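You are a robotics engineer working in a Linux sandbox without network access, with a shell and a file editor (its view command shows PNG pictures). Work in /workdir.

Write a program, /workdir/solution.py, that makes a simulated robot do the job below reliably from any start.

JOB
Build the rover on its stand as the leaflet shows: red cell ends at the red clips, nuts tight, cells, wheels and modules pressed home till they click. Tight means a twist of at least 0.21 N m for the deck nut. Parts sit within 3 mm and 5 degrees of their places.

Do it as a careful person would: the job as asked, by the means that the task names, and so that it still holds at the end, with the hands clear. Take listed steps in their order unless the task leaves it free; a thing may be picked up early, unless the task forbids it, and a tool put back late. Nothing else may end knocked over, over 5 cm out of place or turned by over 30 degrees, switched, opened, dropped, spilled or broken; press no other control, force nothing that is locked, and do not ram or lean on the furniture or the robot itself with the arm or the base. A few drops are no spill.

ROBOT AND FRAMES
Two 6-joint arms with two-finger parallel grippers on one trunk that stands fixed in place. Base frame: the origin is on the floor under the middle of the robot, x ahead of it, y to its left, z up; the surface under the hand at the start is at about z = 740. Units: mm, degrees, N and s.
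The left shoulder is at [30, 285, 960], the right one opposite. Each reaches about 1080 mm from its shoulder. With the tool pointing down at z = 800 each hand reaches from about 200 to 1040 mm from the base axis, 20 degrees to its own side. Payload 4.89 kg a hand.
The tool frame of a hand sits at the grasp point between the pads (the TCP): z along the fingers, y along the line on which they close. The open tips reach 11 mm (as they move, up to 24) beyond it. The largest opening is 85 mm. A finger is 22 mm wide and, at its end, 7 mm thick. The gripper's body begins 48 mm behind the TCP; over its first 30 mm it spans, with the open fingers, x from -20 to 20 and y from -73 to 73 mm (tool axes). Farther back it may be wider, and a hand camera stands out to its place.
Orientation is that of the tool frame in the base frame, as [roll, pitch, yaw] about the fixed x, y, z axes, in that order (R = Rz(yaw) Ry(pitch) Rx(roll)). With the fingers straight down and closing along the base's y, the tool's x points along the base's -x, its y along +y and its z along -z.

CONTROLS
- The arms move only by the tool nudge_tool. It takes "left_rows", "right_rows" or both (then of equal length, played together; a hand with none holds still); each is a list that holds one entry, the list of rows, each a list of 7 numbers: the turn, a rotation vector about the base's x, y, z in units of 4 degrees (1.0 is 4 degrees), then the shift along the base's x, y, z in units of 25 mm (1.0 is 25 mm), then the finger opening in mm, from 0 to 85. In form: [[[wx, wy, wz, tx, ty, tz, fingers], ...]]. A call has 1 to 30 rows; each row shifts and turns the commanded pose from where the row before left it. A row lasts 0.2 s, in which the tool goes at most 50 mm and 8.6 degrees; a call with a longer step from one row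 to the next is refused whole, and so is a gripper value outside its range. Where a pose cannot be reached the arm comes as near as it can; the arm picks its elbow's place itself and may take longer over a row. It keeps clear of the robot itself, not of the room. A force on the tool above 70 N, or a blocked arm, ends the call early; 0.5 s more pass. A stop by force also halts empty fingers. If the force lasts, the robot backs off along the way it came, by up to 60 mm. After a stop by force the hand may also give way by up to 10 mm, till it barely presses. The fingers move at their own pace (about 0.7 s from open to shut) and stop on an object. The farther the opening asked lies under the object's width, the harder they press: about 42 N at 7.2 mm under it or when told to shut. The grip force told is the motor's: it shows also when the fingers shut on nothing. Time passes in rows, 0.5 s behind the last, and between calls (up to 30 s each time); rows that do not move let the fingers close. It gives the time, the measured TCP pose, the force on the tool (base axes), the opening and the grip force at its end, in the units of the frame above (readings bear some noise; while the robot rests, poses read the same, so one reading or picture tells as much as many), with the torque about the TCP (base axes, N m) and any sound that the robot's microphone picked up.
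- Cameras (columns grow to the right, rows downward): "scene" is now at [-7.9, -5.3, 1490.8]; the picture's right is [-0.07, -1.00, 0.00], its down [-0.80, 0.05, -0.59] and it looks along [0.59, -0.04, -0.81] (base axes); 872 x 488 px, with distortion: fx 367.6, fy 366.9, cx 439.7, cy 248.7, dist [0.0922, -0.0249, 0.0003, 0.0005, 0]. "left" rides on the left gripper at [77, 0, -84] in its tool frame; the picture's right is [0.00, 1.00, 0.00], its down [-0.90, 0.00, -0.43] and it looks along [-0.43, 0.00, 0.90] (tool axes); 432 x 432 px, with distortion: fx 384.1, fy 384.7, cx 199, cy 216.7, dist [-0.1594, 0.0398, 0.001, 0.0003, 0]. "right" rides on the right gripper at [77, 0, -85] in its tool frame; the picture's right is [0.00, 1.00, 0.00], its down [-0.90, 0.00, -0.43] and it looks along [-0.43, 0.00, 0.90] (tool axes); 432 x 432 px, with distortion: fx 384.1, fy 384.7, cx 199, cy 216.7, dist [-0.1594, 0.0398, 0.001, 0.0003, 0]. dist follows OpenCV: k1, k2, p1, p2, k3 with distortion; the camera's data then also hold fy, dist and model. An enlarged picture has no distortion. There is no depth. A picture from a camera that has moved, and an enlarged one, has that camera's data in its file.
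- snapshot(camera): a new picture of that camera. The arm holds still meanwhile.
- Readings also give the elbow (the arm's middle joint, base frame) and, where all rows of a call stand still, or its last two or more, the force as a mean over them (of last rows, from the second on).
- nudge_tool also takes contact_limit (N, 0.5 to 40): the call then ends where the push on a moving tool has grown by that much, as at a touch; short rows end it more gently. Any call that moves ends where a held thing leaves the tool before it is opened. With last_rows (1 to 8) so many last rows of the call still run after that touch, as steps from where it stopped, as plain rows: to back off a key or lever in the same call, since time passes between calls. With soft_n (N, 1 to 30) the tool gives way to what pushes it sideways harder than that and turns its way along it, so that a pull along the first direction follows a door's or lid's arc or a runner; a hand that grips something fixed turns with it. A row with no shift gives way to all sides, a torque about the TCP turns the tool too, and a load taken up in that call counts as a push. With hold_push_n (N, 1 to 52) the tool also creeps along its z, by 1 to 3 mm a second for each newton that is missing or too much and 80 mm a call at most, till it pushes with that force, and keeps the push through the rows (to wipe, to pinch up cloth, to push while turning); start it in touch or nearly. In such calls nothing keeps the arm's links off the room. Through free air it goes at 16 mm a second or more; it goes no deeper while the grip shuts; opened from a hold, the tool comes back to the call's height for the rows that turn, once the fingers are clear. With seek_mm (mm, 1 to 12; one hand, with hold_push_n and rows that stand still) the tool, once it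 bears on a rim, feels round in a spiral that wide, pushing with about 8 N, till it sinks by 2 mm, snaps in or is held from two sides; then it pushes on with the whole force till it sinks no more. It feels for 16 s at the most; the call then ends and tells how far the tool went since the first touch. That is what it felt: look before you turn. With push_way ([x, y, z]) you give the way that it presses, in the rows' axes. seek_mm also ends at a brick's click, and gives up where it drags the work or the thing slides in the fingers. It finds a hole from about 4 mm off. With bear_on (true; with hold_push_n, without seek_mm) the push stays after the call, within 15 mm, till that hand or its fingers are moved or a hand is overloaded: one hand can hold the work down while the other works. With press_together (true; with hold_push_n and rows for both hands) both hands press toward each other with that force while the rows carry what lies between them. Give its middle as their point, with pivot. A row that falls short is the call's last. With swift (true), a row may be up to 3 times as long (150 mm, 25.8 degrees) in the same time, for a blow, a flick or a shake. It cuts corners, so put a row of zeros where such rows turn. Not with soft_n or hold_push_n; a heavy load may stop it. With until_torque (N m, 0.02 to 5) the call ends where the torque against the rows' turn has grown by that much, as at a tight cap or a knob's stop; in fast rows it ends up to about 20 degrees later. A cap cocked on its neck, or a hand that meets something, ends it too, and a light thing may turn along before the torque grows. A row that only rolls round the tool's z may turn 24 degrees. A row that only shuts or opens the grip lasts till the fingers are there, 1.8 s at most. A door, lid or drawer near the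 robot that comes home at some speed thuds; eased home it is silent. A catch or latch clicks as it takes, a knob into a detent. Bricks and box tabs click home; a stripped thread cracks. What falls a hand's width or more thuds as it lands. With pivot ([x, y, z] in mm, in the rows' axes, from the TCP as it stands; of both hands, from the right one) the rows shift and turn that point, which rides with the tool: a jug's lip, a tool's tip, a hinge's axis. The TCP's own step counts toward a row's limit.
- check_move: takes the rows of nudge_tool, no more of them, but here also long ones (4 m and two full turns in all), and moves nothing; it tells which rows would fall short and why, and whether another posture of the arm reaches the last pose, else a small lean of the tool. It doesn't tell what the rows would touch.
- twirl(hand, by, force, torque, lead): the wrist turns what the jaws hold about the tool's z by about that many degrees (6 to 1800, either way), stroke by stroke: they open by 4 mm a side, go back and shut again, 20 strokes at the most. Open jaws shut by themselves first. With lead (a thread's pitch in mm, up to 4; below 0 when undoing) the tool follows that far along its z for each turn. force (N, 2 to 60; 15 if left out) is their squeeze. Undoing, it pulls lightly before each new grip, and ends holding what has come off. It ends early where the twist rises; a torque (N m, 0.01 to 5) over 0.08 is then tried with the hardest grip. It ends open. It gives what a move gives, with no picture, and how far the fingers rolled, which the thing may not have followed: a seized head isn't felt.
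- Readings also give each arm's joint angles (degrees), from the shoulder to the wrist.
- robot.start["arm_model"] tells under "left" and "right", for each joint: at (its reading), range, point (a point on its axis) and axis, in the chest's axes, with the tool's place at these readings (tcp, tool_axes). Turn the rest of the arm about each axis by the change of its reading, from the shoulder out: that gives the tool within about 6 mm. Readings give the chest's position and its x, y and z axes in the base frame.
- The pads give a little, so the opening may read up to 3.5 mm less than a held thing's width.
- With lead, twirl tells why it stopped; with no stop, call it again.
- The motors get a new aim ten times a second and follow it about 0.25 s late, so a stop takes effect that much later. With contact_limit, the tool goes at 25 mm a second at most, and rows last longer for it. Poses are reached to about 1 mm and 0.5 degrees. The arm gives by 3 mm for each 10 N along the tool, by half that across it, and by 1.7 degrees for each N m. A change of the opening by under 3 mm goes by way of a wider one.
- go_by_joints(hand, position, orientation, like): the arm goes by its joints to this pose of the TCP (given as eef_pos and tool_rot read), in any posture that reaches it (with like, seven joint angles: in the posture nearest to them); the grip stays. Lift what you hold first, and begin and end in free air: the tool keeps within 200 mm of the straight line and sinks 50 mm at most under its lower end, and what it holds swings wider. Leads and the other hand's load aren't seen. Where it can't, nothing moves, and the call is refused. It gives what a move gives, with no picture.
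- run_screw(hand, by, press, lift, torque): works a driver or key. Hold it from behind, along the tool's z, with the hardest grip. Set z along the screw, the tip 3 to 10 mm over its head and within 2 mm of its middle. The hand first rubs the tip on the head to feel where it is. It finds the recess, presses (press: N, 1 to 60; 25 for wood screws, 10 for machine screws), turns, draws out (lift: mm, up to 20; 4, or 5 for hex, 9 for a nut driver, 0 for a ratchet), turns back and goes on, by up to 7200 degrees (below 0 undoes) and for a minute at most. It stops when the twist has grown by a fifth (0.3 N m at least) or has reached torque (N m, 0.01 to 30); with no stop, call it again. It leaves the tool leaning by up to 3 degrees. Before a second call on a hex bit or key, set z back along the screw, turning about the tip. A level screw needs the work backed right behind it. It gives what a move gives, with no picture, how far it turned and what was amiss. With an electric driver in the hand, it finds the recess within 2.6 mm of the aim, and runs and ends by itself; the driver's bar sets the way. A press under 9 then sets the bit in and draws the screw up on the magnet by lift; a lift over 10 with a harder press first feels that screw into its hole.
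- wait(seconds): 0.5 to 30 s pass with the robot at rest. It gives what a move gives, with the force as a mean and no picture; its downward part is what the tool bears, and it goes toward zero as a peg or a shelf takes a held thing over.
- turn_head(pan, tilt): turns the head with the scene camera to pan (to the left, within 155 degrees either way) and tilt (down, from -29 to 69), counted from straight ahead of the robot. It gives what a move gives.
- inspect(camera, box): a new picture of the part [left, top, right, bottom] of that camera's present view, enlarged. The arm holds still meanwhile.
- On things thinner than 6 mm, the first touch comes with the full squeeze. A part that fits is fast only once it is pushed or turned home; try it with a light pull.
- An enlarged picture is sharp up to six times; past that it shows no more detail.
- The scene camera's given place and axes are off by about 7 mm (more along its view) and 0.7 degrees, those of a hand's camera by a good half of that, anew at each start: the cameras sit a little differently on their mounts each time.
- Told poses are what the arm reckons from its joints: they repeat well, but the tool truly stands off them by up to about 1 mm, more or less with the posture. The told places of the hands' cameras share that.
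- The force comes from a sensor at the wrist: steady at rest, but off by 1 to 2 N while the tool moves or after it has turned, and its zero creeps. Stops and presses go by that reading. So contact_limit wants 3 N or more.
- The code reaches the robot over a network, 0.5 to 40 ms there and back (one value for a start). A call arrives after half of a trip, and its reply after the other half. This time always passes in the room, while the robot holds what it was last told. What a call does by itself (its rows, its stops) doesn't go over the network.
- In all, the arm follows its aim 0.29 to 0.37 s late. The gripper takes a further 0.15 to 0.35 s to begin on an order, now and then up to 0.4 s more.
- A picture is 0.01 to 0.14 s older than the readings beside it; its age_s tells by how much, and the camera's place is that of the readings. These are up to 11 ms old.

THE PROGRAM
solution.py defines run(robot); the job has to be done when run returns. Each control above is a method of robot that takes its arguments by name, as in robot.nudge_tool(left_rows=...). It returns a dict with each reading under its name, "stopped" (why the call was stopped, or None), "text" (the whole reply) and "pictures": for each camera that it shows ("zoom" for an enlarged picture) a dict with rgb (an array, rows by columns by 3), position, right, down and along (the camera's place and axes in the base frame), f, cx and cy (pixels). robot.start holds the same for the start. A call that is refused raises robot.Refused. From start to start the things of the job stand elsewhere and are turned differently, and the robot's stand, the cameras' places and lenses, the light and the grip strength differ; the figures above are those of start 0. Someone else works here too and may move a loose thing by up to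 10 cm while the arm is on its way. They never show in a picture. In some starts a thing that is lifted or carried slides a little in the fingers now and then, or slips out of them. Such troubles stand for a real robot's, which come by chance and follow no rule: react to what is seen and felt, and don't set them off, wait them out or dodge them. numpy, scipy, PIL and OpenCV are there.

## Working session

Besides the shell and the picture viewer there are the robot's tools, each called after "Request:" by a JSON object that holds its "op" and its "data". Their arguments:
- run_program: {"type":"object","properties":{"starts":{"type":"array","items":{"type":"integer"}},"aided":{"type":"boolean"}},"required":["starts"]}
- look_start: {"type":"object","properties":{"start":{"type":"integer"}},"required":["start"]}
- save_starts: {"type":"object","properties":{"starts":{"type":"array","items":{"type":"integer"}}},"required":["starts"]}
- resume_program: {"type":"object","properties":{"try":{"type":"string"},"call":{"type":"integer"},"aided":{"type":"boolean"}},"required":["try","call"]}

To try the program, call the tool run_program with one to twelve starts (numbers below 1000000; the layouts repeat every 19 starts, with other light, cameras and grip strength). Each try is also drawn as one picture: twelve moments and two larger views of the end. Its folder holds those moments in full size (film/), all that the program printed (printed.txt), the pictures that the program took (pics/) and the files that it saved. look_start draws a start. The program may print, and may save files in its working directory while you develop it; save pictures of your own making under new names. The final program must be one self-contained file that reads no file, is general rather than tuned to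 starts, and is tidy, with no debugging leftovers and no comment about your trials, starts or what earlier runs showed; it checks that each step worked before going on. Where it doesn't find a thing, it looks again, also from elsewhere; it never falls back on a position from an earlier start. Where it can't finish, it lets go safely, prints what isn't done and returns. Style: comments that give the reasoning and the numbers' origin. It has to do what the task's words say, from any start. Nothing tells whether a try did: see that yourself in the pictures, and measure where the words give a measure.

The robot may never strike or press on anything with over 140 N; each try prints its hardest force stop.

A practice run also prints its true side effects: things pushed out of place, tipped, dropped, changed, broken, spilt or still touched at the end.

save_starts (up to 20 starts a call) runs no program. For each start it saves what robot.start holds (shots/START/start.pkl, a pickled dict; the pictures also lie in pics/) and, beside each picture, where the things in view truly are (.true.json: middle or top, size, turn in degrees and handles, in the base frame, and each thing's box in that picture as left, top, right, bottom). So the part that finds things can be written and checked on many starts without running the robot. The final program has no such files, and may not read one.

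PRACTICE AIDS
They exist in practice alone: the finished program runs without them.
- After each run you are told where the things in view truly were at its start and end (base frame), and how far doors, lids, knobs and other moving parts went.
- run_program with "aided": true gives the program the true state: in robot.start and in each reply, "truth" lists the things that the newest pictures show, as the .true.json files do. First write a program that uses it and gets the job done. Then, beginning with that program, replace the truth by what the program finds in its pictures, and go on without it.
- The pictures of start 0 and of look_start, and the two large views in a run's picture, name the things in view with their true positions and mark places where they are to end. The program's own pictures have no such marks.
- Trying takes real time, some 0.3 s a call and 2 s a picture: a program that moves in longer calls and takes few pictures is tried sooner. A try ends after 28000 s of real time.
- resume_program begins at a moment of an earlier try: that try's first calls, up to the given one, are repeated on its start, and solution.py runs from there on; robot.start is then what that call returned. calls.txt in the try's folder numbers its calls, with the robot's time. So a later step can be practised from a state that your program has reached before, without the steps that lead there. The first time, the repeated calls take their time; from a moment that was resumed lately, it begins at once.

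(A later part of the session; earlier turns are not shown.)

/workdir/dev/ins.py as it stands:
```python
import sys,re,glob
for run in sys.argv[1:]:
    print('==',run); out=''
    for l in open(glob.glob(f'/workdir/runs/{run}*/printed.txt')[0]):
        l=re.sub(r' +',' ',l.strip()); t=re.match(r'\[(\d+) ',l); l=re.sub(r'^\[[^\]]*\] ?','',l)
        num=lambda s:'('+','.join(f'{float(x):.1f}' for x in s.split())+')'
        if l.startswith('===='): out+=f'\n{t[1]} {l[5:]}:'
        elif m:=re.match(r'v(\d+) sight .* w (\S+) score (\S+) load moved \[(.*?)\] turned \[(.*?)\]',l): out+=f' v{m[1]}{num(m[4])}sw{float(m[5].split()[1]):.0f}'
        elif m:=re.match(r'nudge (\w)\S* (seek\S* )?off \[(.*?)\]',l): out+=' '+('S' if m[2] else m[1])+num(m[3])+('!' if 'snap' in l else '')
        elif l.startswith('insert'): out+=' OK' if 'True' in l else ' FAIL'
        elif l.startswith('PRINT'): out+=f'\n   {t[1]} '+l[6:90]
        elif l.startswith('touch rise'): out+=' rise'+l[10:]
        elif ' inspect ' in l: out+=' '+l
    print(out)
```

```bash
cd /workdir; d=$(ls -d */016* 2>/dev/null | head -1); echo $d; head -c 5000 $d/printed.txt; cat dev/t_fake.py
```

```text
runs/016_start45
still [0. 0. 0.] err [0.1 0.  0. ] rot [0. 0. 0.] [-10.9  11.8 102.3 114.1  90.  -11. ]
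still [0. 0. 0.] err [0.1 0.  0. ] rot [0. 0. 0.] [-10.9  11.8 102.3 114.1  90.  -11. ]
x+ [0.25 0.   0.  ] err [ 0.9 -0.1  0.2] rot [0. 0. 0.] [-10.9  11.9 102.1 114.   90.  -10.9]
x+ [0.5 0.  0. ] err [ 0.6 -0.1  0.2] rot [0. 0. 0.] [-10.9  11.9 102.1 114.1  90.  -10.9]
x+ [0.75 0.   0.  ] err [ 0.4 -0.1  0.2] rot [0. 0. 0.] [-10.9  11.9 102.1 114.1  90.  -10.9]
x+ [1. 0. 0.] err [ 0.1 -0.1  0.2] rot [0. 0. 0.] [-10.9  11.9 102.1 114.1  90.  -10.9]
x+ [1.25 0.   0.  ] err [-0.1 -0.1  0.2] rot [0. 0. 0.] [-10.9  11.9 102.1 114.1  90.  -10.9]
x+ [1.5 0.  0. ] err [ 0.6 -0.3  0.3] rot [0. 0. 0.] [-10.9  12.1 101.9 114.   90.  -10.9]
x+ [1.75 0.   0.  ] err [ 0.2 -0.2  0.3] rot [0. 0. 0.] [-10.9  12.1 101.9 114.   90.  -10.9]
x- [1.5 0.  0. ] err [ 0.6 -0.2  0.3] rot [0. 0. 0.] [-10.9  12.1 101.9 114.   90.  -10.9]
x- [1.25 0.   0.  ] err [ 0.8 -0.2  0.3] rot [0. 0. 0.] [-10.9  12.1 101.9 114.   90.  -10.9]
x- [1. 0. 0.] err [ 0.2 -0.2  0.2] rot [0. 0. 0.] [-10.9  11.9 102.1 114.1  90.  -10.9]
x- [0.75 0.   0.  ] err [ 0.5 -0.2  0.2] rot [0. 0. 0.] [-10.9  11.9 102.1 114.1  90.  -10.9]
x- [0.5 0.  0. ] err [ 0.7 -0.2  0.2] rot [0. 0. 0.] [-10.9  11.9 102.1 114.1  90.  -10.9]
x- [0.25 0.   0.  ] err [ 0.9 -0.2  0.2] rot [0. 0. 0.] [-10.9  11.9 102.1 114.1  90.  -10.9]
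x- [0. 0. 0.] err [ 1.2 -0.2  0.2] rot [0. 0. 0.] [-10.9  11.9 102.1 114.1  90.  -10.9]
y+ [0.   0.25 0.  ] err [ 1.2 -0.4  0.2] rot [0. 0. 0.] [-10.9  11.9 102.1 114.1  90.  -10.9]
y+ [0.  0.5 0. ] err [ 1.1 -0.7  0.2] rot [0. 0. 0.] [-10.9  11.9 102.1 114.1  90.  -10.9]
y+ [0.   0.75 0.  ] err [ 1.2 -0.9  0.2] rot [0. 0. 0.] [-10.9  11.9 102.1 114.1  90.  -10.9]
y+ [0. 1. 0.] err [0.9 0.  0.3] rot [0. 0. 0.] [-11.   11.9 102.1 114.1  90.  -11. ]
y+ [0.   1.25 0.  ] err [ 1.  -0.2  0.3] rot [0. 0. 0.] [-11.   11.9 102.1 114.1  90.  -11. ]
y+ [0.  1.5 0. ] err [ 0.9 -0.5  0.3] rot [0. 0. 0.] [-11.   11.9 102.1 114.1  90.  -11. ]
y+ [0.   1.75 0.  ] err [ 0.9 -0.8  0.3] rot [0. 0. 0.] [-11.   11.9 102.1 114.1  90.  -11. ]
down [0.   1.45 0.  ] err [ 1.1 -0.4 -0.1] rot [0. 0. 0.] [-11.   11.9 102.2 114.1  90.  -11. ]
down [0.   1.15 0.  ] err [ 0.8 -0.3 -0.4] rot [0. 0. 0.] [-11.   11.9 102.2 114.2  90.  -11. ]
down [0.   0.85 0.  ] err [ 0.9 -0.7 -0.2] rot [0. 0. 0.] [-11.   11.9 102.2 114.1  90.  -11. ]
down [0.   0.55 0.  ] err [ 0.9 -0.4 -0.1] rot [0. 0. 0.] [-11.   11.9 102.2 114.1  90.  -11. ]
down [0.   0.25 0.  ] err [0.8 0.1 0.2] rot [0. 0. 0.] [-11.   11.9 102.2 114.1  90.  -11. ]
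down [ 0.   -0.05  0.  ] err [ 0.8 -0.4 -0.1] rot [0. 0. 0.] [-10.9  11.9 102.2 114.1  90.  -10.9]
down [ 0.3  -0.05  0.  ] err [ 0.5 -0.6 -0.2] rot [0. 0. 0.] [-10.9  11.9 102.2 114.1  90.  -10.9]
down [ 0.6  -0.05  0.  ] err [ 0.8 -0.4 -0.1] rot [0. 0. 0.] [-10.9  12.  102.1 114.1  90.  -10.9]
down [ 0.9  -0.05  0.  ] err [ 0.4 -0.3  0.1] rot [0. 0. 0.] [-10.9  12.  102.1 114.1  90.  -10.9]
down [ 1.2  -0.05  0.  ] err [ 0.7 -0.3 -0.6] rot [0. 0. 0.] [-10.9  12.1 102.  114.1  90.  -10.9]
down [ 1.5  -0.05  0.  ] err [ 0.3 -0.6 -0.5] rot [0. 0. 0.] [-10.9  12.1 102.  114.1  90.  -10.9]
same [ 1.5  -0.05  0.  ] err [ 0.4 -0.6 -0.6] rot [0. 0. 0.] [-10.9  12.1 102.1 114.2  90.  -10.9]
same [ 1.5  -0.05  0.  ] err [ 0.1 -0.6 -0.2] rot [0. 0. 0.] [-10.9  12.  102.  114.1  90.  -10.9]
same [ 1.5  -0.05  0.  ] err [ 0.4 -0.8 -0.4] rot [0. 0. 0.] [-10.9  12.1 102.  114.1  90.  -10.9]
same [ 1.5  -0.05  0.  ] err [ 0.3 -0.8 -0.7] rot [0. 0. 0.] [-10.9  12.1 102.1 114.1  90.  -10.9]
z- [ 1.5  -0.05 -1.2 ] err [ 0.2 -0.8 -0.3] rot [0. 0. 0.] [-10.8  12.1 102.2 114.3  90.  -10.9]
z- [ 1.5  -0.05 -2.4 ] err [ 0.3 -0.8 -0.4] rot [0. 0. 0.] [-10.8  12.2 102.2 114.5  90.  -10.9]
z- [ 1.5  -0.05 -3.6 ] err [ 0.2 -0.6 -0.2] rot [0. 0. 0.] [-10.8  12.2 102.3 114.6  90.  -10.9]
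z- [ 1.5  -0.05 -4.8 ] err [ 0.4 -0.6  0.2] rot [0. 0. 0.] [-10.8  12.3 102.4 114.8  90.  -10.9]
z- [ 1.5  -0.05 -6.  ] err [ 0.2 -0.6  0.2] rot [0. 0. 0.] [-10.8  12.4 102.5 114.9  90.  -10.9]
z- [ 1.5  -0.05 -7.2 ] err [ 0.3 -0.6 -0.2] rot [0. 0. 0.] [-10.8  12.5 102.7 115.1  90.  -10.9]
# kinematic dry run of the whole build on true/surveyed layouts: python3 dev/t_fake.py starts...
exec(open('/workdir/dev/load.py').read())
import os
NAME={'deck spacer':SPACER,'battery cell':CELL,'gear motor':MOTOR,'top deck':DECK,'deck nut':NUT,'rover wheel':WHEEL,'controller board':BOARD}
class R:
    Refused=KeyError
def play(self,poses,**o):
    j=self.joints
    for p in poses:
        j2=self.solve(p,j)
        if j2 is None: print('  !! unreachable',self.side,fmt(p)); break
        j=j2
    R.t+=len(poses)*.2+.5
    r=self.readings; s=self.side; p=poses[-1]
    r[s+'_eef_pos']=p[:3,3]; r[s+'_tool_rot']=Rotation.from_matrix(p[:3,:3]).as_euler('xyz',degrees=True); r[s+'_joint angles']=np.insert(j,2,0)
    r[s+'_width']=self.opening+10 if (self.load or sys._getframe(2).f_code.co_name=='take' and self.opening==R.w-10) else self.opening
    if 'hold_push_n' in o: self.clicked=True
Arm.play=play; Arm.look=lambda s:None; Arm.call=lambda s,*a,**k:{'stopped':'twist'}
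Bench.measure=lambda s,v,p:True; Bench.search=lambda s,v:None
Builder.sight=lambda s,a:s.bench.rover; Builder.touch=lambda s,a,p,r:0; Builder.inspect=lambda s,a,p:(p,True); Builder.hunt=lambda *a:None; Builder.examine=lambda *a:True
_take=Builder.take
def take(s,P):
    R.w=P.width; yaw=lambda T: round(np.degrees(np.arctan2(-T[1,0], -T[0,0])))
    if V or P.cost>9+P.place.slant/5 or P.place.travel==12: print(f'  {P.part.kind.name}{" RELAY"*(P.place.travel==12)} cost {P.cost:.1f} {P.arm.side} w{P.width} o{P.opening} lean {lean(P.pick):.0f}/{lean(P.put):.0f} yaw {yaw(P.pick)}/{yaw(P.put)} slide {P.slide.round(0)} at {apply(inverse(s.bench.rover),P.part.middle()).round()} tip {P.part.tipped():.0f}')
    return _take(s,P)
Builder.take=take
V='-v' in sys.argv
def layout(s):
    f=sorted(glob.glob(f'/workdir/benches/{s%19}.pkl'))
    if f: return bench_from(pickle.load(open(f[0],'rb')))
    T=json.load(open(glob.glob(f'/workdir/shots/{s}/pics/*scene*.true.json')[0])); T=T if isinstance(T,list) else T['things']
    o=np.array([t['centre'] for t in T if 'motor' in t['name']]).mean(0)+(107.5,0,21)
    b=Bench(frame(o),frame((200,0,TABLE_Z),turn(EY*30)))
    for t in T:
        k=NAME.get(t['name'])
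        if k:
            c=np.array(t['centre']); yaw={CELL:t['yaw']+90,MOTOR:0 if c[1]<o[1] else 180,DECK:t['yaw']+90,BOARD:t['yaw']+90}.get(k,0)
            b.loose.append(Part(k,k.resting(EZ,yaw,np.r_[c[:2],max(740,t['foot_top_z'][0])])))
    for k,x,y in((LINE,40,-130),(SONAR,0,300),(BEACON,-30,-330)): b.loose.append(Part(k,k.resting(EZ,40,o+(x,y,MAT_Z))))
    return b
def dry(s,b=None):
    r=R(); r.start=pickle.load(open(f'/workdir/shots/{s}/start.pkl','rb')); R.t=0; R.w=0; B=Builder(r); t=time.time()
    def prepare():
        B.raise_hands(); B.bench=b or layout(s)
        for arm in B.arms:
            arm.aside = frame((350, B.bench.rover[1, 3] + arm.sign * 500, 1050), pointing()); arm.parked = arm.body(arm.solve(arm.aside))
    B.prepare=prepare; print('start',s); B.build(); print(f'  sim {R.t:.0f}s cpu {time.time()-t:.0f}s'); return B
if __name__=='__main__':
    for s in sys.argv[1:]:
        if s!='-v': dry(int(s))
def setup(s):
    r=R(); r.start=pickle.load(open(f'/workdir/shots/{s}/start.pkl','rb')); R.t=0; R.w=0; B=Builder(r); B.raise_hands(); B.bench=layout(s)
    for arm in B.arms:
        arm.aside = frame((350, B.bench.rover[1, 3] + arm.sign * 500, 1050), pointing()); arm.parked = arm.body(arm.solve(arm.aside))
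    return B
```

```bash
cd /workdir; ls runs; python3 dev/ins.py 010_start5 010_start6 010_start12 013_start47 013_start40 013_start52 014_start49 014_start39 014_start45 015_start45 015_start39 015_start74 015_start37 | grep -E "^==|motor" | cut -c1-420
```

```text
002_start1
003_start1
004_start1
005_start8
006_start8
007_start0
007_start10
007_start11
007_start12
007_start14
007_start17
007_start3
007_start9
008_start5
009_start12
009_start4
009_start5
009_start6
010_start12
010_start4
010_start5
010_start6
011_start19
011_start20
011_start21
011_start22
011_start26
011_start27
011_start28
011_start29
011_start30
011_start33
011_start35
011_start36
012_start32
012_start34
012_start36
012_start37
013_start40
013_start47
013_start52
013_start55
014_start39
014_start45
014_start49
014_start74
015_start37
015_start39
015_start45
015_start74
016_start45
== 010_start5
298 motor: v26(0.4,-0.3,0.0)sw0 c(-0.2,0.2,9.2) S(0.2,-1.6,0.3) OK v27 inspect motor True 0.61 [ 3.3 0.7 0.9 -0. -0.1 -0.7]
339 motor: v29(0.5,-0.1,0.2)sw1 c(0.3,0.3,6.1) S(-0.8,-1.6,0.3) OK v30 inspect motor True 0.6 [ 2.1 -0.2 0.4 -0. -0.2 -0.5]
373 motor: v32(-0.2,-0.1,-0.0)sw-0 c(0.1,-0.3,5.8) S(-0.4,1.2,0.3) OK v33 inspect motor True 0.64 [ 3.1 -1.2 -1. -0.1 -0.1 -0.8]
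417 motor: v35(0.9,0.2,-0.0)sw-0 c(0.6,0.1,9.1) S(1.1,2.5,1.4) OK v37 inspect motor False 0.59 [12. -0.9 -0.8 -0.5 -0.5 -0.1]
   466 motor: the motor does not sit right v39(-0.5,-0.4,0.1)sw-1 c(-0.2,-0.5,-0.6) OK v41 inspect motor False 0.55 [ 2.1 -0.4 -0.5 -0.2 0.4 -2.6]
   501 motor: the motor does not sit right v43(0.3,-0.6,0.3)sw-1 c(0.6,-0.6,10.8) S(0.1,-0.7,6.6) FAIL v44(-0.2,-0.3,0.5)sw-2 c(-0.1,-0.4,7.8) S(-1.9,0.9,5.8) FAIL v45(-2.0,0.3,1.9)sw-11 c(0.0,-0.1,8.8) S(-0.5,0.4,0.6) OK v46 inspect motor True 0.55 [-1.3 0.2 -0.6 0.2 -0. -1.8]
== 010_start6
281 motor: v26(0.0,0.6,0.1)sw0 c(-0.0,0.4,6.1) S(-0.2,-1.3,0.5) OK v27 inspect motor True 0.6 [ 3.2 0.1 1.1 -0. -0.1 -0.4]
315 motor: v29(0.4,-0.9,0.1)sw0 c(0.2,-0.2,9.2) S(0.8,-1.0,-0.1) OK v30 inspect motor True 0.55 [ 2.5 -1.3 0.1 -0.2 -0.2 -0.2]
350 motor: v32(-0.7,0.6,0.0)sw0 OK v33 inspect motor True 0.55 [ 2.7 0.6 -0.9 -0.3 0.4 -1.6]
382 motor: v35(0.7,-0.2,0.1)sw0 c(0.9,-0.1,8.9) S(-0.7,2.6,-0.3) OK v36 inspect motor True 0.59 [ 2.2 0.8 -0.5 0.2 -0.3 -0.8]
== 010_start12
302 motor: v28(-0.1,0.0,0.0)sw0 c(0.5,-0.2,9.7) S(0.7,0.3,0.6) OK v29 inspect motor True 0.6 [ 3. 1. 1.2 0.1 -0.1 0.6]
345 motor: v31(0.1,0.6,0.0)sw0 c(-0.5,0.2,9.1) S(-0.3,-0.1,-0.2) OK v32 inspect motor True 0.58 [ 3.1 -0.3 1.1 -0. -0.2 0.1]
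376 motor: v34(0.0,-0.1,0.1)sw0 c(-0.1,0.3,9.3) S(-0.0,1.0,0.1) OK v35 inspect motor True 0.59 [ 2.6 -0.5 -1.2 -0. -0.2 -0.1]
419 motor: v37(0.2,-0.3,0.2)sw1 c(-0.3,0.0,6.0) S(0.2,0.7,0.1) OK v38 inspect motor True 0.58 [ 2.4 -0.2 -1. -0. -0.1 -0.1]
== 013_start47
399 motor: v34(0.1,-0.7,0.3)sw2 c(0.3,0.2,9.3) S(1.2,3.1,5.4) FAIL v35(0.2,0.2,0.1)sw0 c(0.2,-0.1,0.5) OK rise -0.36
465 motor: v37(-0.2,-0.1,0.0)sw-0 c(0.2,-0.3,10.4) S(0.3,-0.3,1.7) OK rise -0.24
511 motor: v39(0.3,-0.3,0.1)sw-0 c(0.6,0.3,0.5) OK rise 0.24
550 motor: v41(-0.1,-0.4,0.3)sw2 c(-0.3,0.6,9.3) S(-1.9,1.6,0.8) OK rise -0.25
== 013_start40
310 motor: v29(0.5,-0.3,0.3)sw1 c(0.0,0.4,5.6) S(-1.1,1.6,0.2) OK rise 0.15
356 motor: v31(-0.3,0.1,-0.0)sw0 c(-0.2,-0.3,1.1) OK rise -0.26
395 motor: v33(0.3,0.0,0.4)sw2 c(0.2,-0.5,9.9) S(-1.2,-1.4,4.8) FAIL v34(0.1,-0.2,0.0)sw0 c(-0.2,-0.2,1.2) OK rise 0.05
447 motor:
   458 motor: the motor is not in the fingers
   469 motor: the motor is not where it was v39(0.7,0.1,0.3)sw2 c(-0.2,-0.0,5.5) S(-1.3,-0.8,0.8) OK rise -0.45
== 013_start52
348 motor: v29(0.2,-0.2,0.2)sw1 c(-0.5,-0.0,0.4) OK rise -0.0
389 motor: v31(-0.6,0.3,0.0)sw0 c(-0.1,0.7,1.2) OK rise -0.07
425 motor: v33(-0.4,-0.5,0.1)sw-0 c(0.8,0.7,9.5) S(1.1,-2.1,5.0) FAIL v34(-0.1,-0.3,0.1)sw-0 c(0.4,-0.1,9.7) S(-0.2,0.1,0.8) OK rise 0.44
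501 motor: v36(0.0,-0.0,0.2)sw1 c(-0.5,0.3,9.4) S(-0.8,-2.0,0.5) OK rise 0.27
== 014_start49
332 motor: v27(0.4,0.4,0.2)sw1 c(-0.0,0.5,8.9) S(-2.2,2.2,2.7) OK rise 1.72
377 motor: v29(0.2,0.5,0.2)sw1 c(0.9,0.5,12.1) S(-1.1,-0.7,5.1) FAIL v30(0.2,0.0,0.1)sw0 c(-0.1,-0.3,5.4) S(-1.7,-2.0,2.4) OK rise 1.19
433 motor: v32(0.0,-0.1,0.3)sw-2 c(-0.3,-0.2,12.7) S(-0.4,-5.1,3.7) OK rise 4.5 v33 inspect motor True 0.58 [-0.3 1. -0.4 -0.3 0.3 -0.8]
   479 motor: the motor does not sit right v35(0.4,0.2,0.1)sw-0 c(0.6,-0.2,11.7) S(1.5,-1.2,3.9) OK rise 4.6 v36 inspect motor True 0.56 [-0.5 -1.5 -0.2 -0.7 0.2 -1. ]
   521 motor: the motor does not sit right v38(0.8,0.2,0.3)sw1 c(0.3,-0.1,4.9) S(0.3,-0.5,0.6) OK rise 0.2
572 motor: v40(-0.3,-0.6,0.2)sw1 c(0.0,-0.3,9.0) S(-1.6,0.4,0.5) OK rise -0.02
== 014_start39
346 motor: v29(-0.7,-0.7,0.2)sw1 c(0.1,0.1,9.6) S(-2.2,4.5,5.2) FAIL v30(-0.1,-0.3,-0.2)sw-1 c(0.0,0.1,9.2) S(-0.3,0.8,0.4) OK rise 0.96
425 motor: v32(-0.4,0.6,0.1)sw0 c(0.6,-0.1,9.1) S(0.4,4.4,4.6) FAIL v33(-0.1,0.0,-0.2)sw-1 c(0.2,-0.2,8.9) S(-3.4,2.6,4.5) FAIL v34(-0.6,0.3,-0.1)sw-1 c(0.2,-0.1,8.8) S(2.2,9.9,8.6) FAIL
   510 motor: the motor does not go home v37(0.8,0.2,0.2)sw-0 c(-0.2,-0.4,10.1) S(-0.6,3.3,0.6) OK rise 0.73
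571 motor: v39(0.6,0.1,0.3)sw2 c(-0.5,0.4,9.5) S(-0.5,-1.2,4.2) FAIL v40(-0.2,0.1,-0.1)sw-0 c(0.6,0.1,9.5) S(-0.6,-1.1,-0.1) OK rise 0.15
634 motor: v42(0.6,0.1,0.3)sw2 c(0.1,-0.0,9.5) S(-0.7,-0.7,3.9) OK rise 4.12 v44 inspect motor False 0.49 [ 6.6 2.6 -1. -0.1 0.9 0.3]
   676 motor: the motor does not sit right v46(0.1,-0.3,0.3)sw-2 c(-0.1,-0.1,6.9) S(-0.9,-0.2,-2.0) OK rise 0.02
== 014_start45
365 motor: v28(0.4,0.3,0.2)sw1 c(0.2,-0.1,5.8) S(0.3,0.8,0.7) OK rise 0.18
418 motor:
   440 motor: the left arm was stopped: stopped in row 1 (left hand): the held thing left t
   475 motor: the right arm fell short of its aim
   478 motor: the right arm fell short of its aim
   522 motor: the right arm fell short of its aim
   526 motor: the right arm fell short of its aim
   575 motor: the left arm fell short of its aim
   578 motor: the left arm fell short of its aim
   624 motor: the left arm fell short of its aim
   624 FAILED no motor could be fitted
628 motor: v38(-0.4,-0.3,0.5)sw-2 c(0.0,-0.5,10.0) S(-0.4,-2.0,4.2) FAIL v39(-0.5,0.3,0.5)sw-2
   669 motor: the motor sits too crooked in the fingers v42(-0.3,0.1,0.1)sw0 c(0.1,-0.2,9.1) S(-0.0,-0.1,0.5) OK rise -0.17
729 motor: v47(0.1,0.5,-0.1)sw1 c(-0.4,-0.2,9.4) S(-0.0,-0.7,-0.1) OK rise -0.03
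== 015_start45
310 motor: v28(0.1,-0.2,0.3)sw1 c(0.3,0.0,5.8) c(-0.2,0.6,5.8) c(0.2,-1.2,1.3) OK rise 0.09
411 motor: v32(-0.6,-1.0,0.1)sw-0 c(-0.3,-0.2,10.6) c(1.0,-0.1,10.7) c(0.0,-0.6,10.9) c(1.5,0.2,10.8) c(-0.6,-0.4,10.9) c(1.5,0.2,10.7) c(-1.7,0.4,10.7) FAIL v33(0.5,-0.0,0.0)sw0 c(0.6,-0.3,10.7) c(0.6,-0.5,10.6) c(-0.4,-0.4,10.6) c(0.2,0.0,10.6) c(-0.7,-0.3,10.6) c(1.8,-0.2,10.7) c(-1.5,-0.3,10.8) FAIL v34(-0.6,-0.1,0.0)sw-0 c(0.0,-0.7,10.8) c(1.3,-0.5,10.5) c(-0.3,-0.1,10.6) c(1.1,0.1,10.8) c(-0.7,-0.3,10.7) c(1.4,
   625 motor: the motor does not go home v37(0.7,0.2,0.3)sw1 c(0.1,0.2,10.2) c(0.9,-0.2,10.1) c(-0.0,-0.0,5.6) c(-0.6,0.4,5.5) c(-0.9,-0.6,5.5) c(-0.7,1.3,5.5) c(-0.4,-0.6,5.6) c(-0.4,1.8,5.7) c(-0.8,-1.9,1.0) OK rise -0.1
731 motor: v39(0.5,-0.0,0.2)sw1 OK rise -0.14
775 motor: v43(0.4,-0.2,0.2)sw1 c(-0.2,0.2,9.2) c(0.9,0.1,9.2) c(-0.7,0.0,9.5) c(0.8,0.1,9.5) c(-0.9,-0.2,9.6) c(2.3,0.0,9.4) c(-1.6,-0.1,9.5) FAIL v44(-0.3,-0.2,0.0)sw0 OK rise -0.52
== 015_start39
340 motor: v33(-1.5,-1.3,4.4)sw1 c(0.1,-0.2,7.8) c(0.6,0.4,7.8) c(0.1,0.3,7.6) c(-1.1,0.4,7.8) c(-0.9,-1.1,8.0) c(-0.6,1.1,8.0) c(-0.2,-1.1,7.7) c(-1.1,1.5,7.9) c(-0.6,-1.6,8.0) FAIL v34(0.0,0.0,0.0)sw-0 c(0.2,0.4,7.8) c(0.4,-0.2,7.7) c(0.7,0.4,7.8) c(1.1,-0.1,7.8) c(0.7,0.9,7.5) c(0.5,-1.2,7.8) c(0.8,1.8,7.5) c(1.0,-2.1,7.7) FAIL v35(-0.3,0.1,0.0)sw-0 c(0.1,-0.0,7.7) c(0.4,-0.0,7.4) c(0.7,0.8,7.8) c(1.0,-0.1,7.9) c(
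   603 motor: the motor does not go home v38(-0.4,0.6,0.3)sw-2 c(0.1,0.1,9.2) c(0.7,-0.1,9.2) c(-0.5,-0.2,9.3) c(1.6,-0.1,9.2) c(-0.8,-0.2,9.2) c(1.9,-0.6,9.0) c(-1.2,-0.5,9.3) FAIL v39(-0.4,-0.5,0.2)sw-1 c(0.1,-1.0,9.5) c(1.0,-0.4,9.3) c(-0.3,-0.1,9.2) c(1.6,0.0,9.5) c(-1.1,-0.1,9.5) c(1.9,-0.1,9.2) c(-1.8,-0.8,9.2) FAIL v40(0.2,0.1,0.2)sw-1 c(-0.6,0.9,0.6) OK rise 1.2
766 motor: v42(-0.1,0.4,0.2)sw1 c(0.2,0.1,9.7) c(0.6,0.1,9.3) c(-0.7,0.2,9.5) c(1.1,-0.1,9.4) c(-0.9,-0.3,9.6) c(1.8,-0.3,9.1) c(-2.3,-0.2,9.3) FAIL v43(-0.0,0.2,0.0)sw0 c(-0.0,-0.2,9.3) c(1.0,0.4,9.2) c(-0.0,0.4,9.2) c(1.2,-0.4,9.6) c(-0.7,0.2,9.2) c(1.9,-0.3,9.3) c(-1.3,-0.1,9.4) FAIL v44(-0.4,0.3,0.0)sw-0 c(-0.2,-0.1,9.4) c(0.6,-0.1,9.4) c(0.1,-0.3,9.6) c(1.6,-0.4,9.4) c(-1.1,-0.3,9.3) c(1.4,0.6,9.4) c(-1.3,-0.1,9
   949 motor: the motor does not go home v47(0.3,0.1,0.1)sw-1 c(-0.2,0.7,11.8) c(0.4,-0.2,11.9) c(-0.5,0.3,11.8) c(1.3,0.2,11.8) c(-1.1,0.1,11.9) c(1.6,-0.3,11.9) c(-1.8,-0.2,11.8) FAIL v48(0.1,-0.1,0.1)sw-0 c(0.1,0.6,12.0) c(0.4,-0.5,12.0) c(-0.4,-0.1,11.9) c(0.7,0.0,11.9) c(-0.8,0.0,12.2) c(2.3,-0.5,12.0) c(-1.0,0.2,12.0) FAIL v49(-0.0,0.2,0.1)sw-0 c(0.1,-0.3,11.9) c(0.8,0.6,12.0) c(-0.8,-0.1,11.8) c(1.4,0.1,12.2) 
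   1140 motor: the motor does not go home
   1168 motor: the motor is not where it was v54(0.2,0.2,0.2)sw-1 c(0.6,-0.6,9.2) c(0.6,0.2,9.3) c(-0.6,0.2,9.0) c(1.2,0.3,9.1) c(-1.0,-0.7,9.2) c(1.7,-0.2,9.2) c(-1.7,-0.3,9.2) FAIL v55(0.1,0.1,0.5)sw-2 c(0.2,-0.5,11.3) c(0.4,0.1,11.3) c(-0.3,-0.4,11.3) c(1.5,0.2,11.3) c(-0.9,0.1,11.4) c(2.4,0.1,11.3) c(-1.4,-0.6,11.4) FAIL v56(0.0,0.0,0.6)sw-3 c(0.3,0.7,4.5) c(-0.3,0.6,4.8) c(-0.4,-0.1,5.7) c(0.4,0.8,4.7) c(-0.5,-0
   1362 motor: the motor does not go home v59(-0.8,0.2,0.2)sw1 c(0.2,0.3,9.3) c(0.9,-0.4,9.1) c(-0.6,0.1,9.3) c(1.4,0.3,9.3) c(-1.4,0.1,9.4) c(1.9,0.0,9.2) c(-1.3,-0.3,9.4) FAIL v60(0.2,0.5,0.0)sw0 c(0.9,0.0,9.0) c(0.7,-0.4,9.1) c(-0.7,-0.3,9.2) c(1.5,0.2,9.1) c(-0.9,-0.5,9.0) c(2.0,0.2,9.2) c(-1.0,-0.8,9.3) FAIL v61(0.0,0.2,0.0)sw0 c(0.4,-0.3,9.2) c(0.8,-0.5,9.0) c(0.0,0.2,9.2) c(1.8,0.2,9.1) c(-0.8,-0.1,9.2) c(1.5,
   1556 motor: the motor does not go home v64(-0.4,0.0,0.1)sw-0 c(0.2,0.3,9.7) c(0.9,0.6,9.6) c(-0.3,0.4,9.5) c(0.8,0.6,9.9) c(-0.8,0.2,9.8) c(1.6,0.9,9.8) c(-1.2,-0.2,9.8) FAIL v65(-0.0,0.2,0.0)sw0 c(-0.3,0.4,0.8) OK rise -0.08
1668 motor: v67(0.2,0.1,0.4)sw2 c(0.9,0.2,9.7) c(0.5,-0.0,9.8) c(-0.3,-0.1,9.5) c(1.2,-0.1,9.6) c(-0.4,-0.5,9.5) c(1.6,-0.2,9.8) c(-1.1,-0.3,9.5) FAIL v68(0.0,0.3,0.1)sw0 c(-0.6,0.0,9.5) c(0.7,-0.3,10.0) c(-0.7,0.1,9.6) c(0.9,0.2,9.7) c(-1.7,-0.2,9.8) c(1.7,-0.2,10.0) c(-1.1,0.1,9.6) FAIL v69(0.1,-0.3,0.0)sw-0 c(0.5,0.2,9.7) c(0.6,0.1,9.9) c(-0.7,-0.3,9.7) c(1.1,-0.1,9.7) c(-0.9,-0.3,9.6) c(1.7,0.2,9.8) c(-1.6,-0.3,9
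   1848 motor: the motor does not go home v72(-0.0,-0.3,0.1)sw-0 c(0.3,0.8,10.1) c(0.6,0.2,10.3) c(-0.4,0.1,10.1) c(1.3,0.1,10.2) c(-1.1,0.4,10.5) c(2.1,0.2,10.1) c(-1.5,-0.0,10.3) FAIL v73(0.5,-0.1,0.1)sw-0 c(-0.1,-0.3,1.2) OK rise 0.24
1954 motor: v75(0.2,0.0,0.3)sw2 c(0.0,-0.4,9.3) c(1.0,-0.7,9.3) c(-0.1,-0.0,4.8) OK rise -0.14
== 015_start74
379 motor:
   406 motor: the left arm was stopped: stopped in row 3 (left hand): the held thing left t v36(-0.3,-0.3,0.1)sw-1 c(-0.2,-0.7,9.2) c(0.9,-0.3,9.3) c(-0.2,-0.9,9.2) c(1.8,0.2,9.2) c(-1.4,-0.2,9.2) c(1.8,0.3,9.2) c(-1.8,-0.1,9.2) FAIL v37(0.2,0.1,0.1)sw-1 c(-0.2,-0.6,9.5) c(0.4,-0.3,9.4) c(-0.9,-0.4,9.4) c(1.3,-0.2,9.4) c(-1.0,-0.2,9.3) c(2.2,0.3,9.5) c(-1.7,0.0,9.4) FAIL v38(-1.3,-0.0,4.1)sw-2 OK rise 4.46 v39 inspec
   558 motor: the motor does not sit right v42(0.2,-0.6,0.2)sw1 c(0.1,-0.3,7.2) c(0.7,0.3,7.2) c(0.2,0.2,7.2) c(0.3,0.9,7.2) c(0.1,-1.4,7.1) c(-0.2,1.6,7.3) c(-0.1,-1.5,7.2) FAIL v43(-0.2,0.5,0.1)sw0 c(-0.4,-0.5,7.1) c(0.4,0.6,7.1) c(0.7,-0.3,7.3) c(-0.0,1.2,7.0) c(-0.0,-1.3,7.0) c(0.5,1.2,7.0) c(-0.0,-1.6,7.0) FAIL v44(0.1,0.3,0.0)sw-0 c(-0.3,0.1,7.1) c(0.1,0.6,7.1) c(0.1,-0.5,7.0) c(0.1,0.7,7.1) c(0.3,-1.3,7.0) c(-
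   734 motor: the motor does not go home
   757 motor: the motor is not where it was
   956 Giving up: no motor could be fitted. Not done: motor, motor, motor, motor, deck, nut
== 015_start37
329 motor: v29(0.0,-0.7,0.1)sw1 c(0.7,0.0,1.0) OK rise -0.53
374 motor:
   383 motor: the motor is not where it was v33(0.2,-0.5,0.2)sw1 c(-0.2,-0.3,0.7) OK rise -1.0
429 motor: v35(0.4,-0.3,0.0)sw0 c(-0.1,-0.1,9.6) c(0.3,-0.2,9.4) c(-1.1,0.2,9.6) c(1.5,0.3,9.4) c(-0.9,0.3,9.4) c(1.8,0.3,9.4) c(-1.6,-0.2,9.5) FAIL v36(-0.2,-0.3,0.0)sw0 c(0.1,-0.0,9.2) c(1.1,0.6,9.2) c(-0.7,-0.4,9.3) c(1.7,-0.3,9.4) c(-0.7,-0.7,9.2) c(2.1,0.1,9.2) c(-1.6,0.2,9.2) FAIL v37(0.3,0.2,0.1)sw-0 c(0.3,0.8,9.4) c(0.6,0.4,9.0) c(-0.3,-0.2,9.0) c(0.9,-0.1,9.2) c(-1.0,-0.2,9.4) c(2.1,0.1,9.2) c(-1.3,0.1,9.2) 
   622 motor: the motor does not go home v40(0.3,0.1,0.2)sw1 c(0.1,-0.0,0.4) OK rise 0.2
673 motor: v42(-0.1,-0.4,0.3)sw-2 c(0.5,0.7,8.8) c(0.3,0.1,8.8) c(-1.1,-0.1,8.7) c(1.4,0.2,8.8) c(-0.8,-0.3,8.5) c(1.1,0.1,8.8) c(-1.6,0.5,8.7) FAIL v43(-0.0,0.1,0.2)sw-1 c(0.2,0.4,9.1) c(0.3,0.5,9.0) c(-0.2,0.6,9.0) c(1.0,0.3,9.0) c(-1.3,0.4,9.1) c(1.8,-0.1,9.1) c(-1.3,0.2,9.2) FAIL v44(-1.4,-0.3,3.6)sw-1 c(0.1,-0.0,1.1) OK rise 4.33 v46 inspect motor False 0.59 [ 7.9 0.6 -0.4 -0.4 0.7 -1. ]
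   827 motor: the motor does not sit right
   839 motor: there is no way to grasp the motor
   852 motor: there is no way to grasp the motor
   864 motor: there is no way to grasp the motor
   875 motor: there is no way to grasp the motor
   884 motor: there is no way to grasp the motor
   895 motor: there is no way to grasp the motor
   911 motor: there is no way to grasp the motor
   911 Giving up: no motor could be fitted. Not done: motor, deck, nut, nut, wheel, wheel, 
```

```bash
cd /workdir; cp -r src tmp/src_015; grep -h "as much as was asked" runs/015_start45/calls.txt | head -2; head -c 600 runs/015_start45/calls.txt; grep -h "TOUCH" runs/015_start45/printed.txt | sed 's/  */ /g' | sed -n 1,14p | cut -c1-200; grep -n "def resting_spread" -A14 src/20_vision.py; grep -n "def stiffness_of" -A14 src/20_vision.py; grep -n "^def settle" -A16 src/20_vision.py
```

```text
1 1.9 s nudge_tool
2 4.6 s nudge_tool
3 4.6 s snapshot
4 4.8 s inspect
5 6.9 s inspect
6 6.9 s inspect
7 9.7 s nudge_tool
8 13.1 s nudge_tool
9 13.1 s inspect
10 18.3 s nudge_tool
11 18.3 s inspect
12 20.6 s nudge_tool
13 20.6 s inspect
14 24.4 s nudge_tool
15 24.4 s inspect
16 30.0 s nudge_tool
17 30.0 s inspect
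18 34.6 s nudge_tool
19 36.6 s nudge_tool
20 40.0 s nudge_tool
21 41.3 s nudge_tool
22 43.3 s nudge_tool
23 48.4 s nudge_tool
24 53.1 s nudge_tool
25 53.1 s inspect
26 56.2 s nudge_tool
27 56.2 s inspect
28 58.5 s nudge_tool
29 58.5 s inspect
30 62.2 s nudge_tool
31 62.2 s inspect
32 [40 45s c20] nudge cont=4 F [0.3 0.2 1.1] w 0.0 TOUCH :: 
[116 154s c51] nudge cont=4 off [ 0.16 -0.79 38. ] F [-0.3 0.2 -0.2] w 15.2 TOUCH :: 
[156 224s c72] nudge cont=4 off [ 1.27 -0.94 38.79] F [0.2 0.2 0.7] w 14.7 TOUCH :: 
[204 302s c97] nudge cont=4 off [-0.02 -0.47 12.03] F [0. 0.4 0.9] w 17.7 TOUCH :: 
[212 316s c103] nudge cont=4 off [0.28 0.83 7.73] F [ 0.3 -0.3 -0.2] w 17.7 TOUCH :: 
[260 387s c130] nudge cont=4 off [ 0.16 -1.08 6.7 ] F [ 0.6 -0.8 0. ] w 17.7 TOUCH :: 
[347 484s c172] nudge cont=4 F [0.3 0.1 1.2] w 43.9 TOUCH :: 
[387 529s c197] nudge cont=4 off [0.27 0. 5.79] F [ 0.2 -0.4 1.1] w 20.0 TOUCH :: 
[395 541s c203] nudge cont=4 off [-0.23 0.6 5.79] F [0.3 0.2 0.4] w 20.0 TOUCH :: 
[403 555s c209] nudge cont=4 off [ 0.17 -1.2 1.29] F [0. 0.6 1.1] w 20.0 TOUCH :: 
[410 562s c213] nudge cont=4 F [0. 0.1 0.3] w 0.0 TOUCH :: 
[436 592s c228] nudge cont=4 F [ 0.3 -0.5 0.8] w 46.0 TOUCH :: 
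[474 632s c253] nudge cont=4 off [-0.28 -0.21 10.63] F [ 0.4 -0.2 0.9] w 20.0 TOUCH :: 
[481 640s c259] nudge cont=4 off [ 1.02 -0.11 10.73] F [0.1 0.6 1. ] w 20.0 TOUCH :: 
331:def resting_spread(pose, kind, tilt, lift):
332-    """For a part that lies on something: tilt and lift say how firmly."""
333-    return stiffness_of(pose, kind, (tilt, tilt, 10, 6, 6, lift))
334-
335-
336-def settle(views, kind, pose, others, spread, reaches=(4, 2.5, 1.5, 1, 0.7)):
337-    """Fit a part in the views; give its pose and a score that is about 0.3 to 0.7 if it is there."""
338-    pose, edges = fit(views, kind.solid, pose, spread, reaches, others)
339-    colours = [c for c in (colour_match(view, kind, pose, others) for view in views) if c > 0]
340-    return pose, edges * float(np.mean(colours or [0]))
341-
342-
343-def blobs(view, kind, others):
344-    """The pixels round which there is most of the kind's key paint, not counting known things."""
345-    shrink = 0.4 / view.fineness()
323:def stiffness_of(pose, kind, spread):
324-    """The matrix for fit from a spread given in the axes that the pose is given in."""
325-    own = np.zeros((6, 6))
326-    own[:3, :3] = own[3:, 3:] = pose[:3, :3]
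327-    stiffness = own / np.array(spread)[:, None]
328-    return stiffness if kind.axis is None else np.vstack([stiffness, np.r_[kind.axis, 0, 0, 0]])
329-
330-
331-def resting_spread(pose, kind, tilt, lift):
332-    """For a part that lies on something: tilt and lift say how firmly."""
333-    return stiffness_of(pose, kind, (tilt, tilt, 10, 6, 6, lift))
334-
335-
336-def settle(views, kind, pose, others, spread, reaches=(4, 2.5, 1.5, 1, 0.7)):
337-    """Fit a part in the views; give its pose and a score that is about 0.3 to 0.7 if it is there."""
336:def settle(views, kind, pose, others, spread, reaches=(4, 2.5, 1.5, 1, 0.7)):
337-    """Fit a part in the views; give its pose and a score that is about 0.3 to 0.7 if it is there."""
338-    pose, edges = fit(views, kind.solid, pose, spread, reaches, others)
339-    colours = [c for c in (colour_match(view, kind, pose, others) for view in views) if c > 0]
340-    return pose, edges * float(np.mean(colours or [0]))
341-
342-
343-def blobs(view, kind, others):
344-    """The pixels round which there is most of the kind's key paint, not counting known things."""
345-    shrink = 0.4 / view.fineness()
346-    like = view.likeness(kind.key) * view.telling(kind.key)
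347-    if kind.key == WHITE:
348-        like = like + view.oddness() * (1 - view.over_mat)
349-    like = cv2.resize(like, None, None, shrink, shrink, cv2.INTER_AREA)
350-    pixels = (np.stack(np.meshgrid(*map(np.arange, like.shape[::-1])), -1) + 0.5) / shrink - 0.5
351-    some = like > 0.1
352-    if some.any() and others:                           # a part may have dropped on the plate or the deck
```

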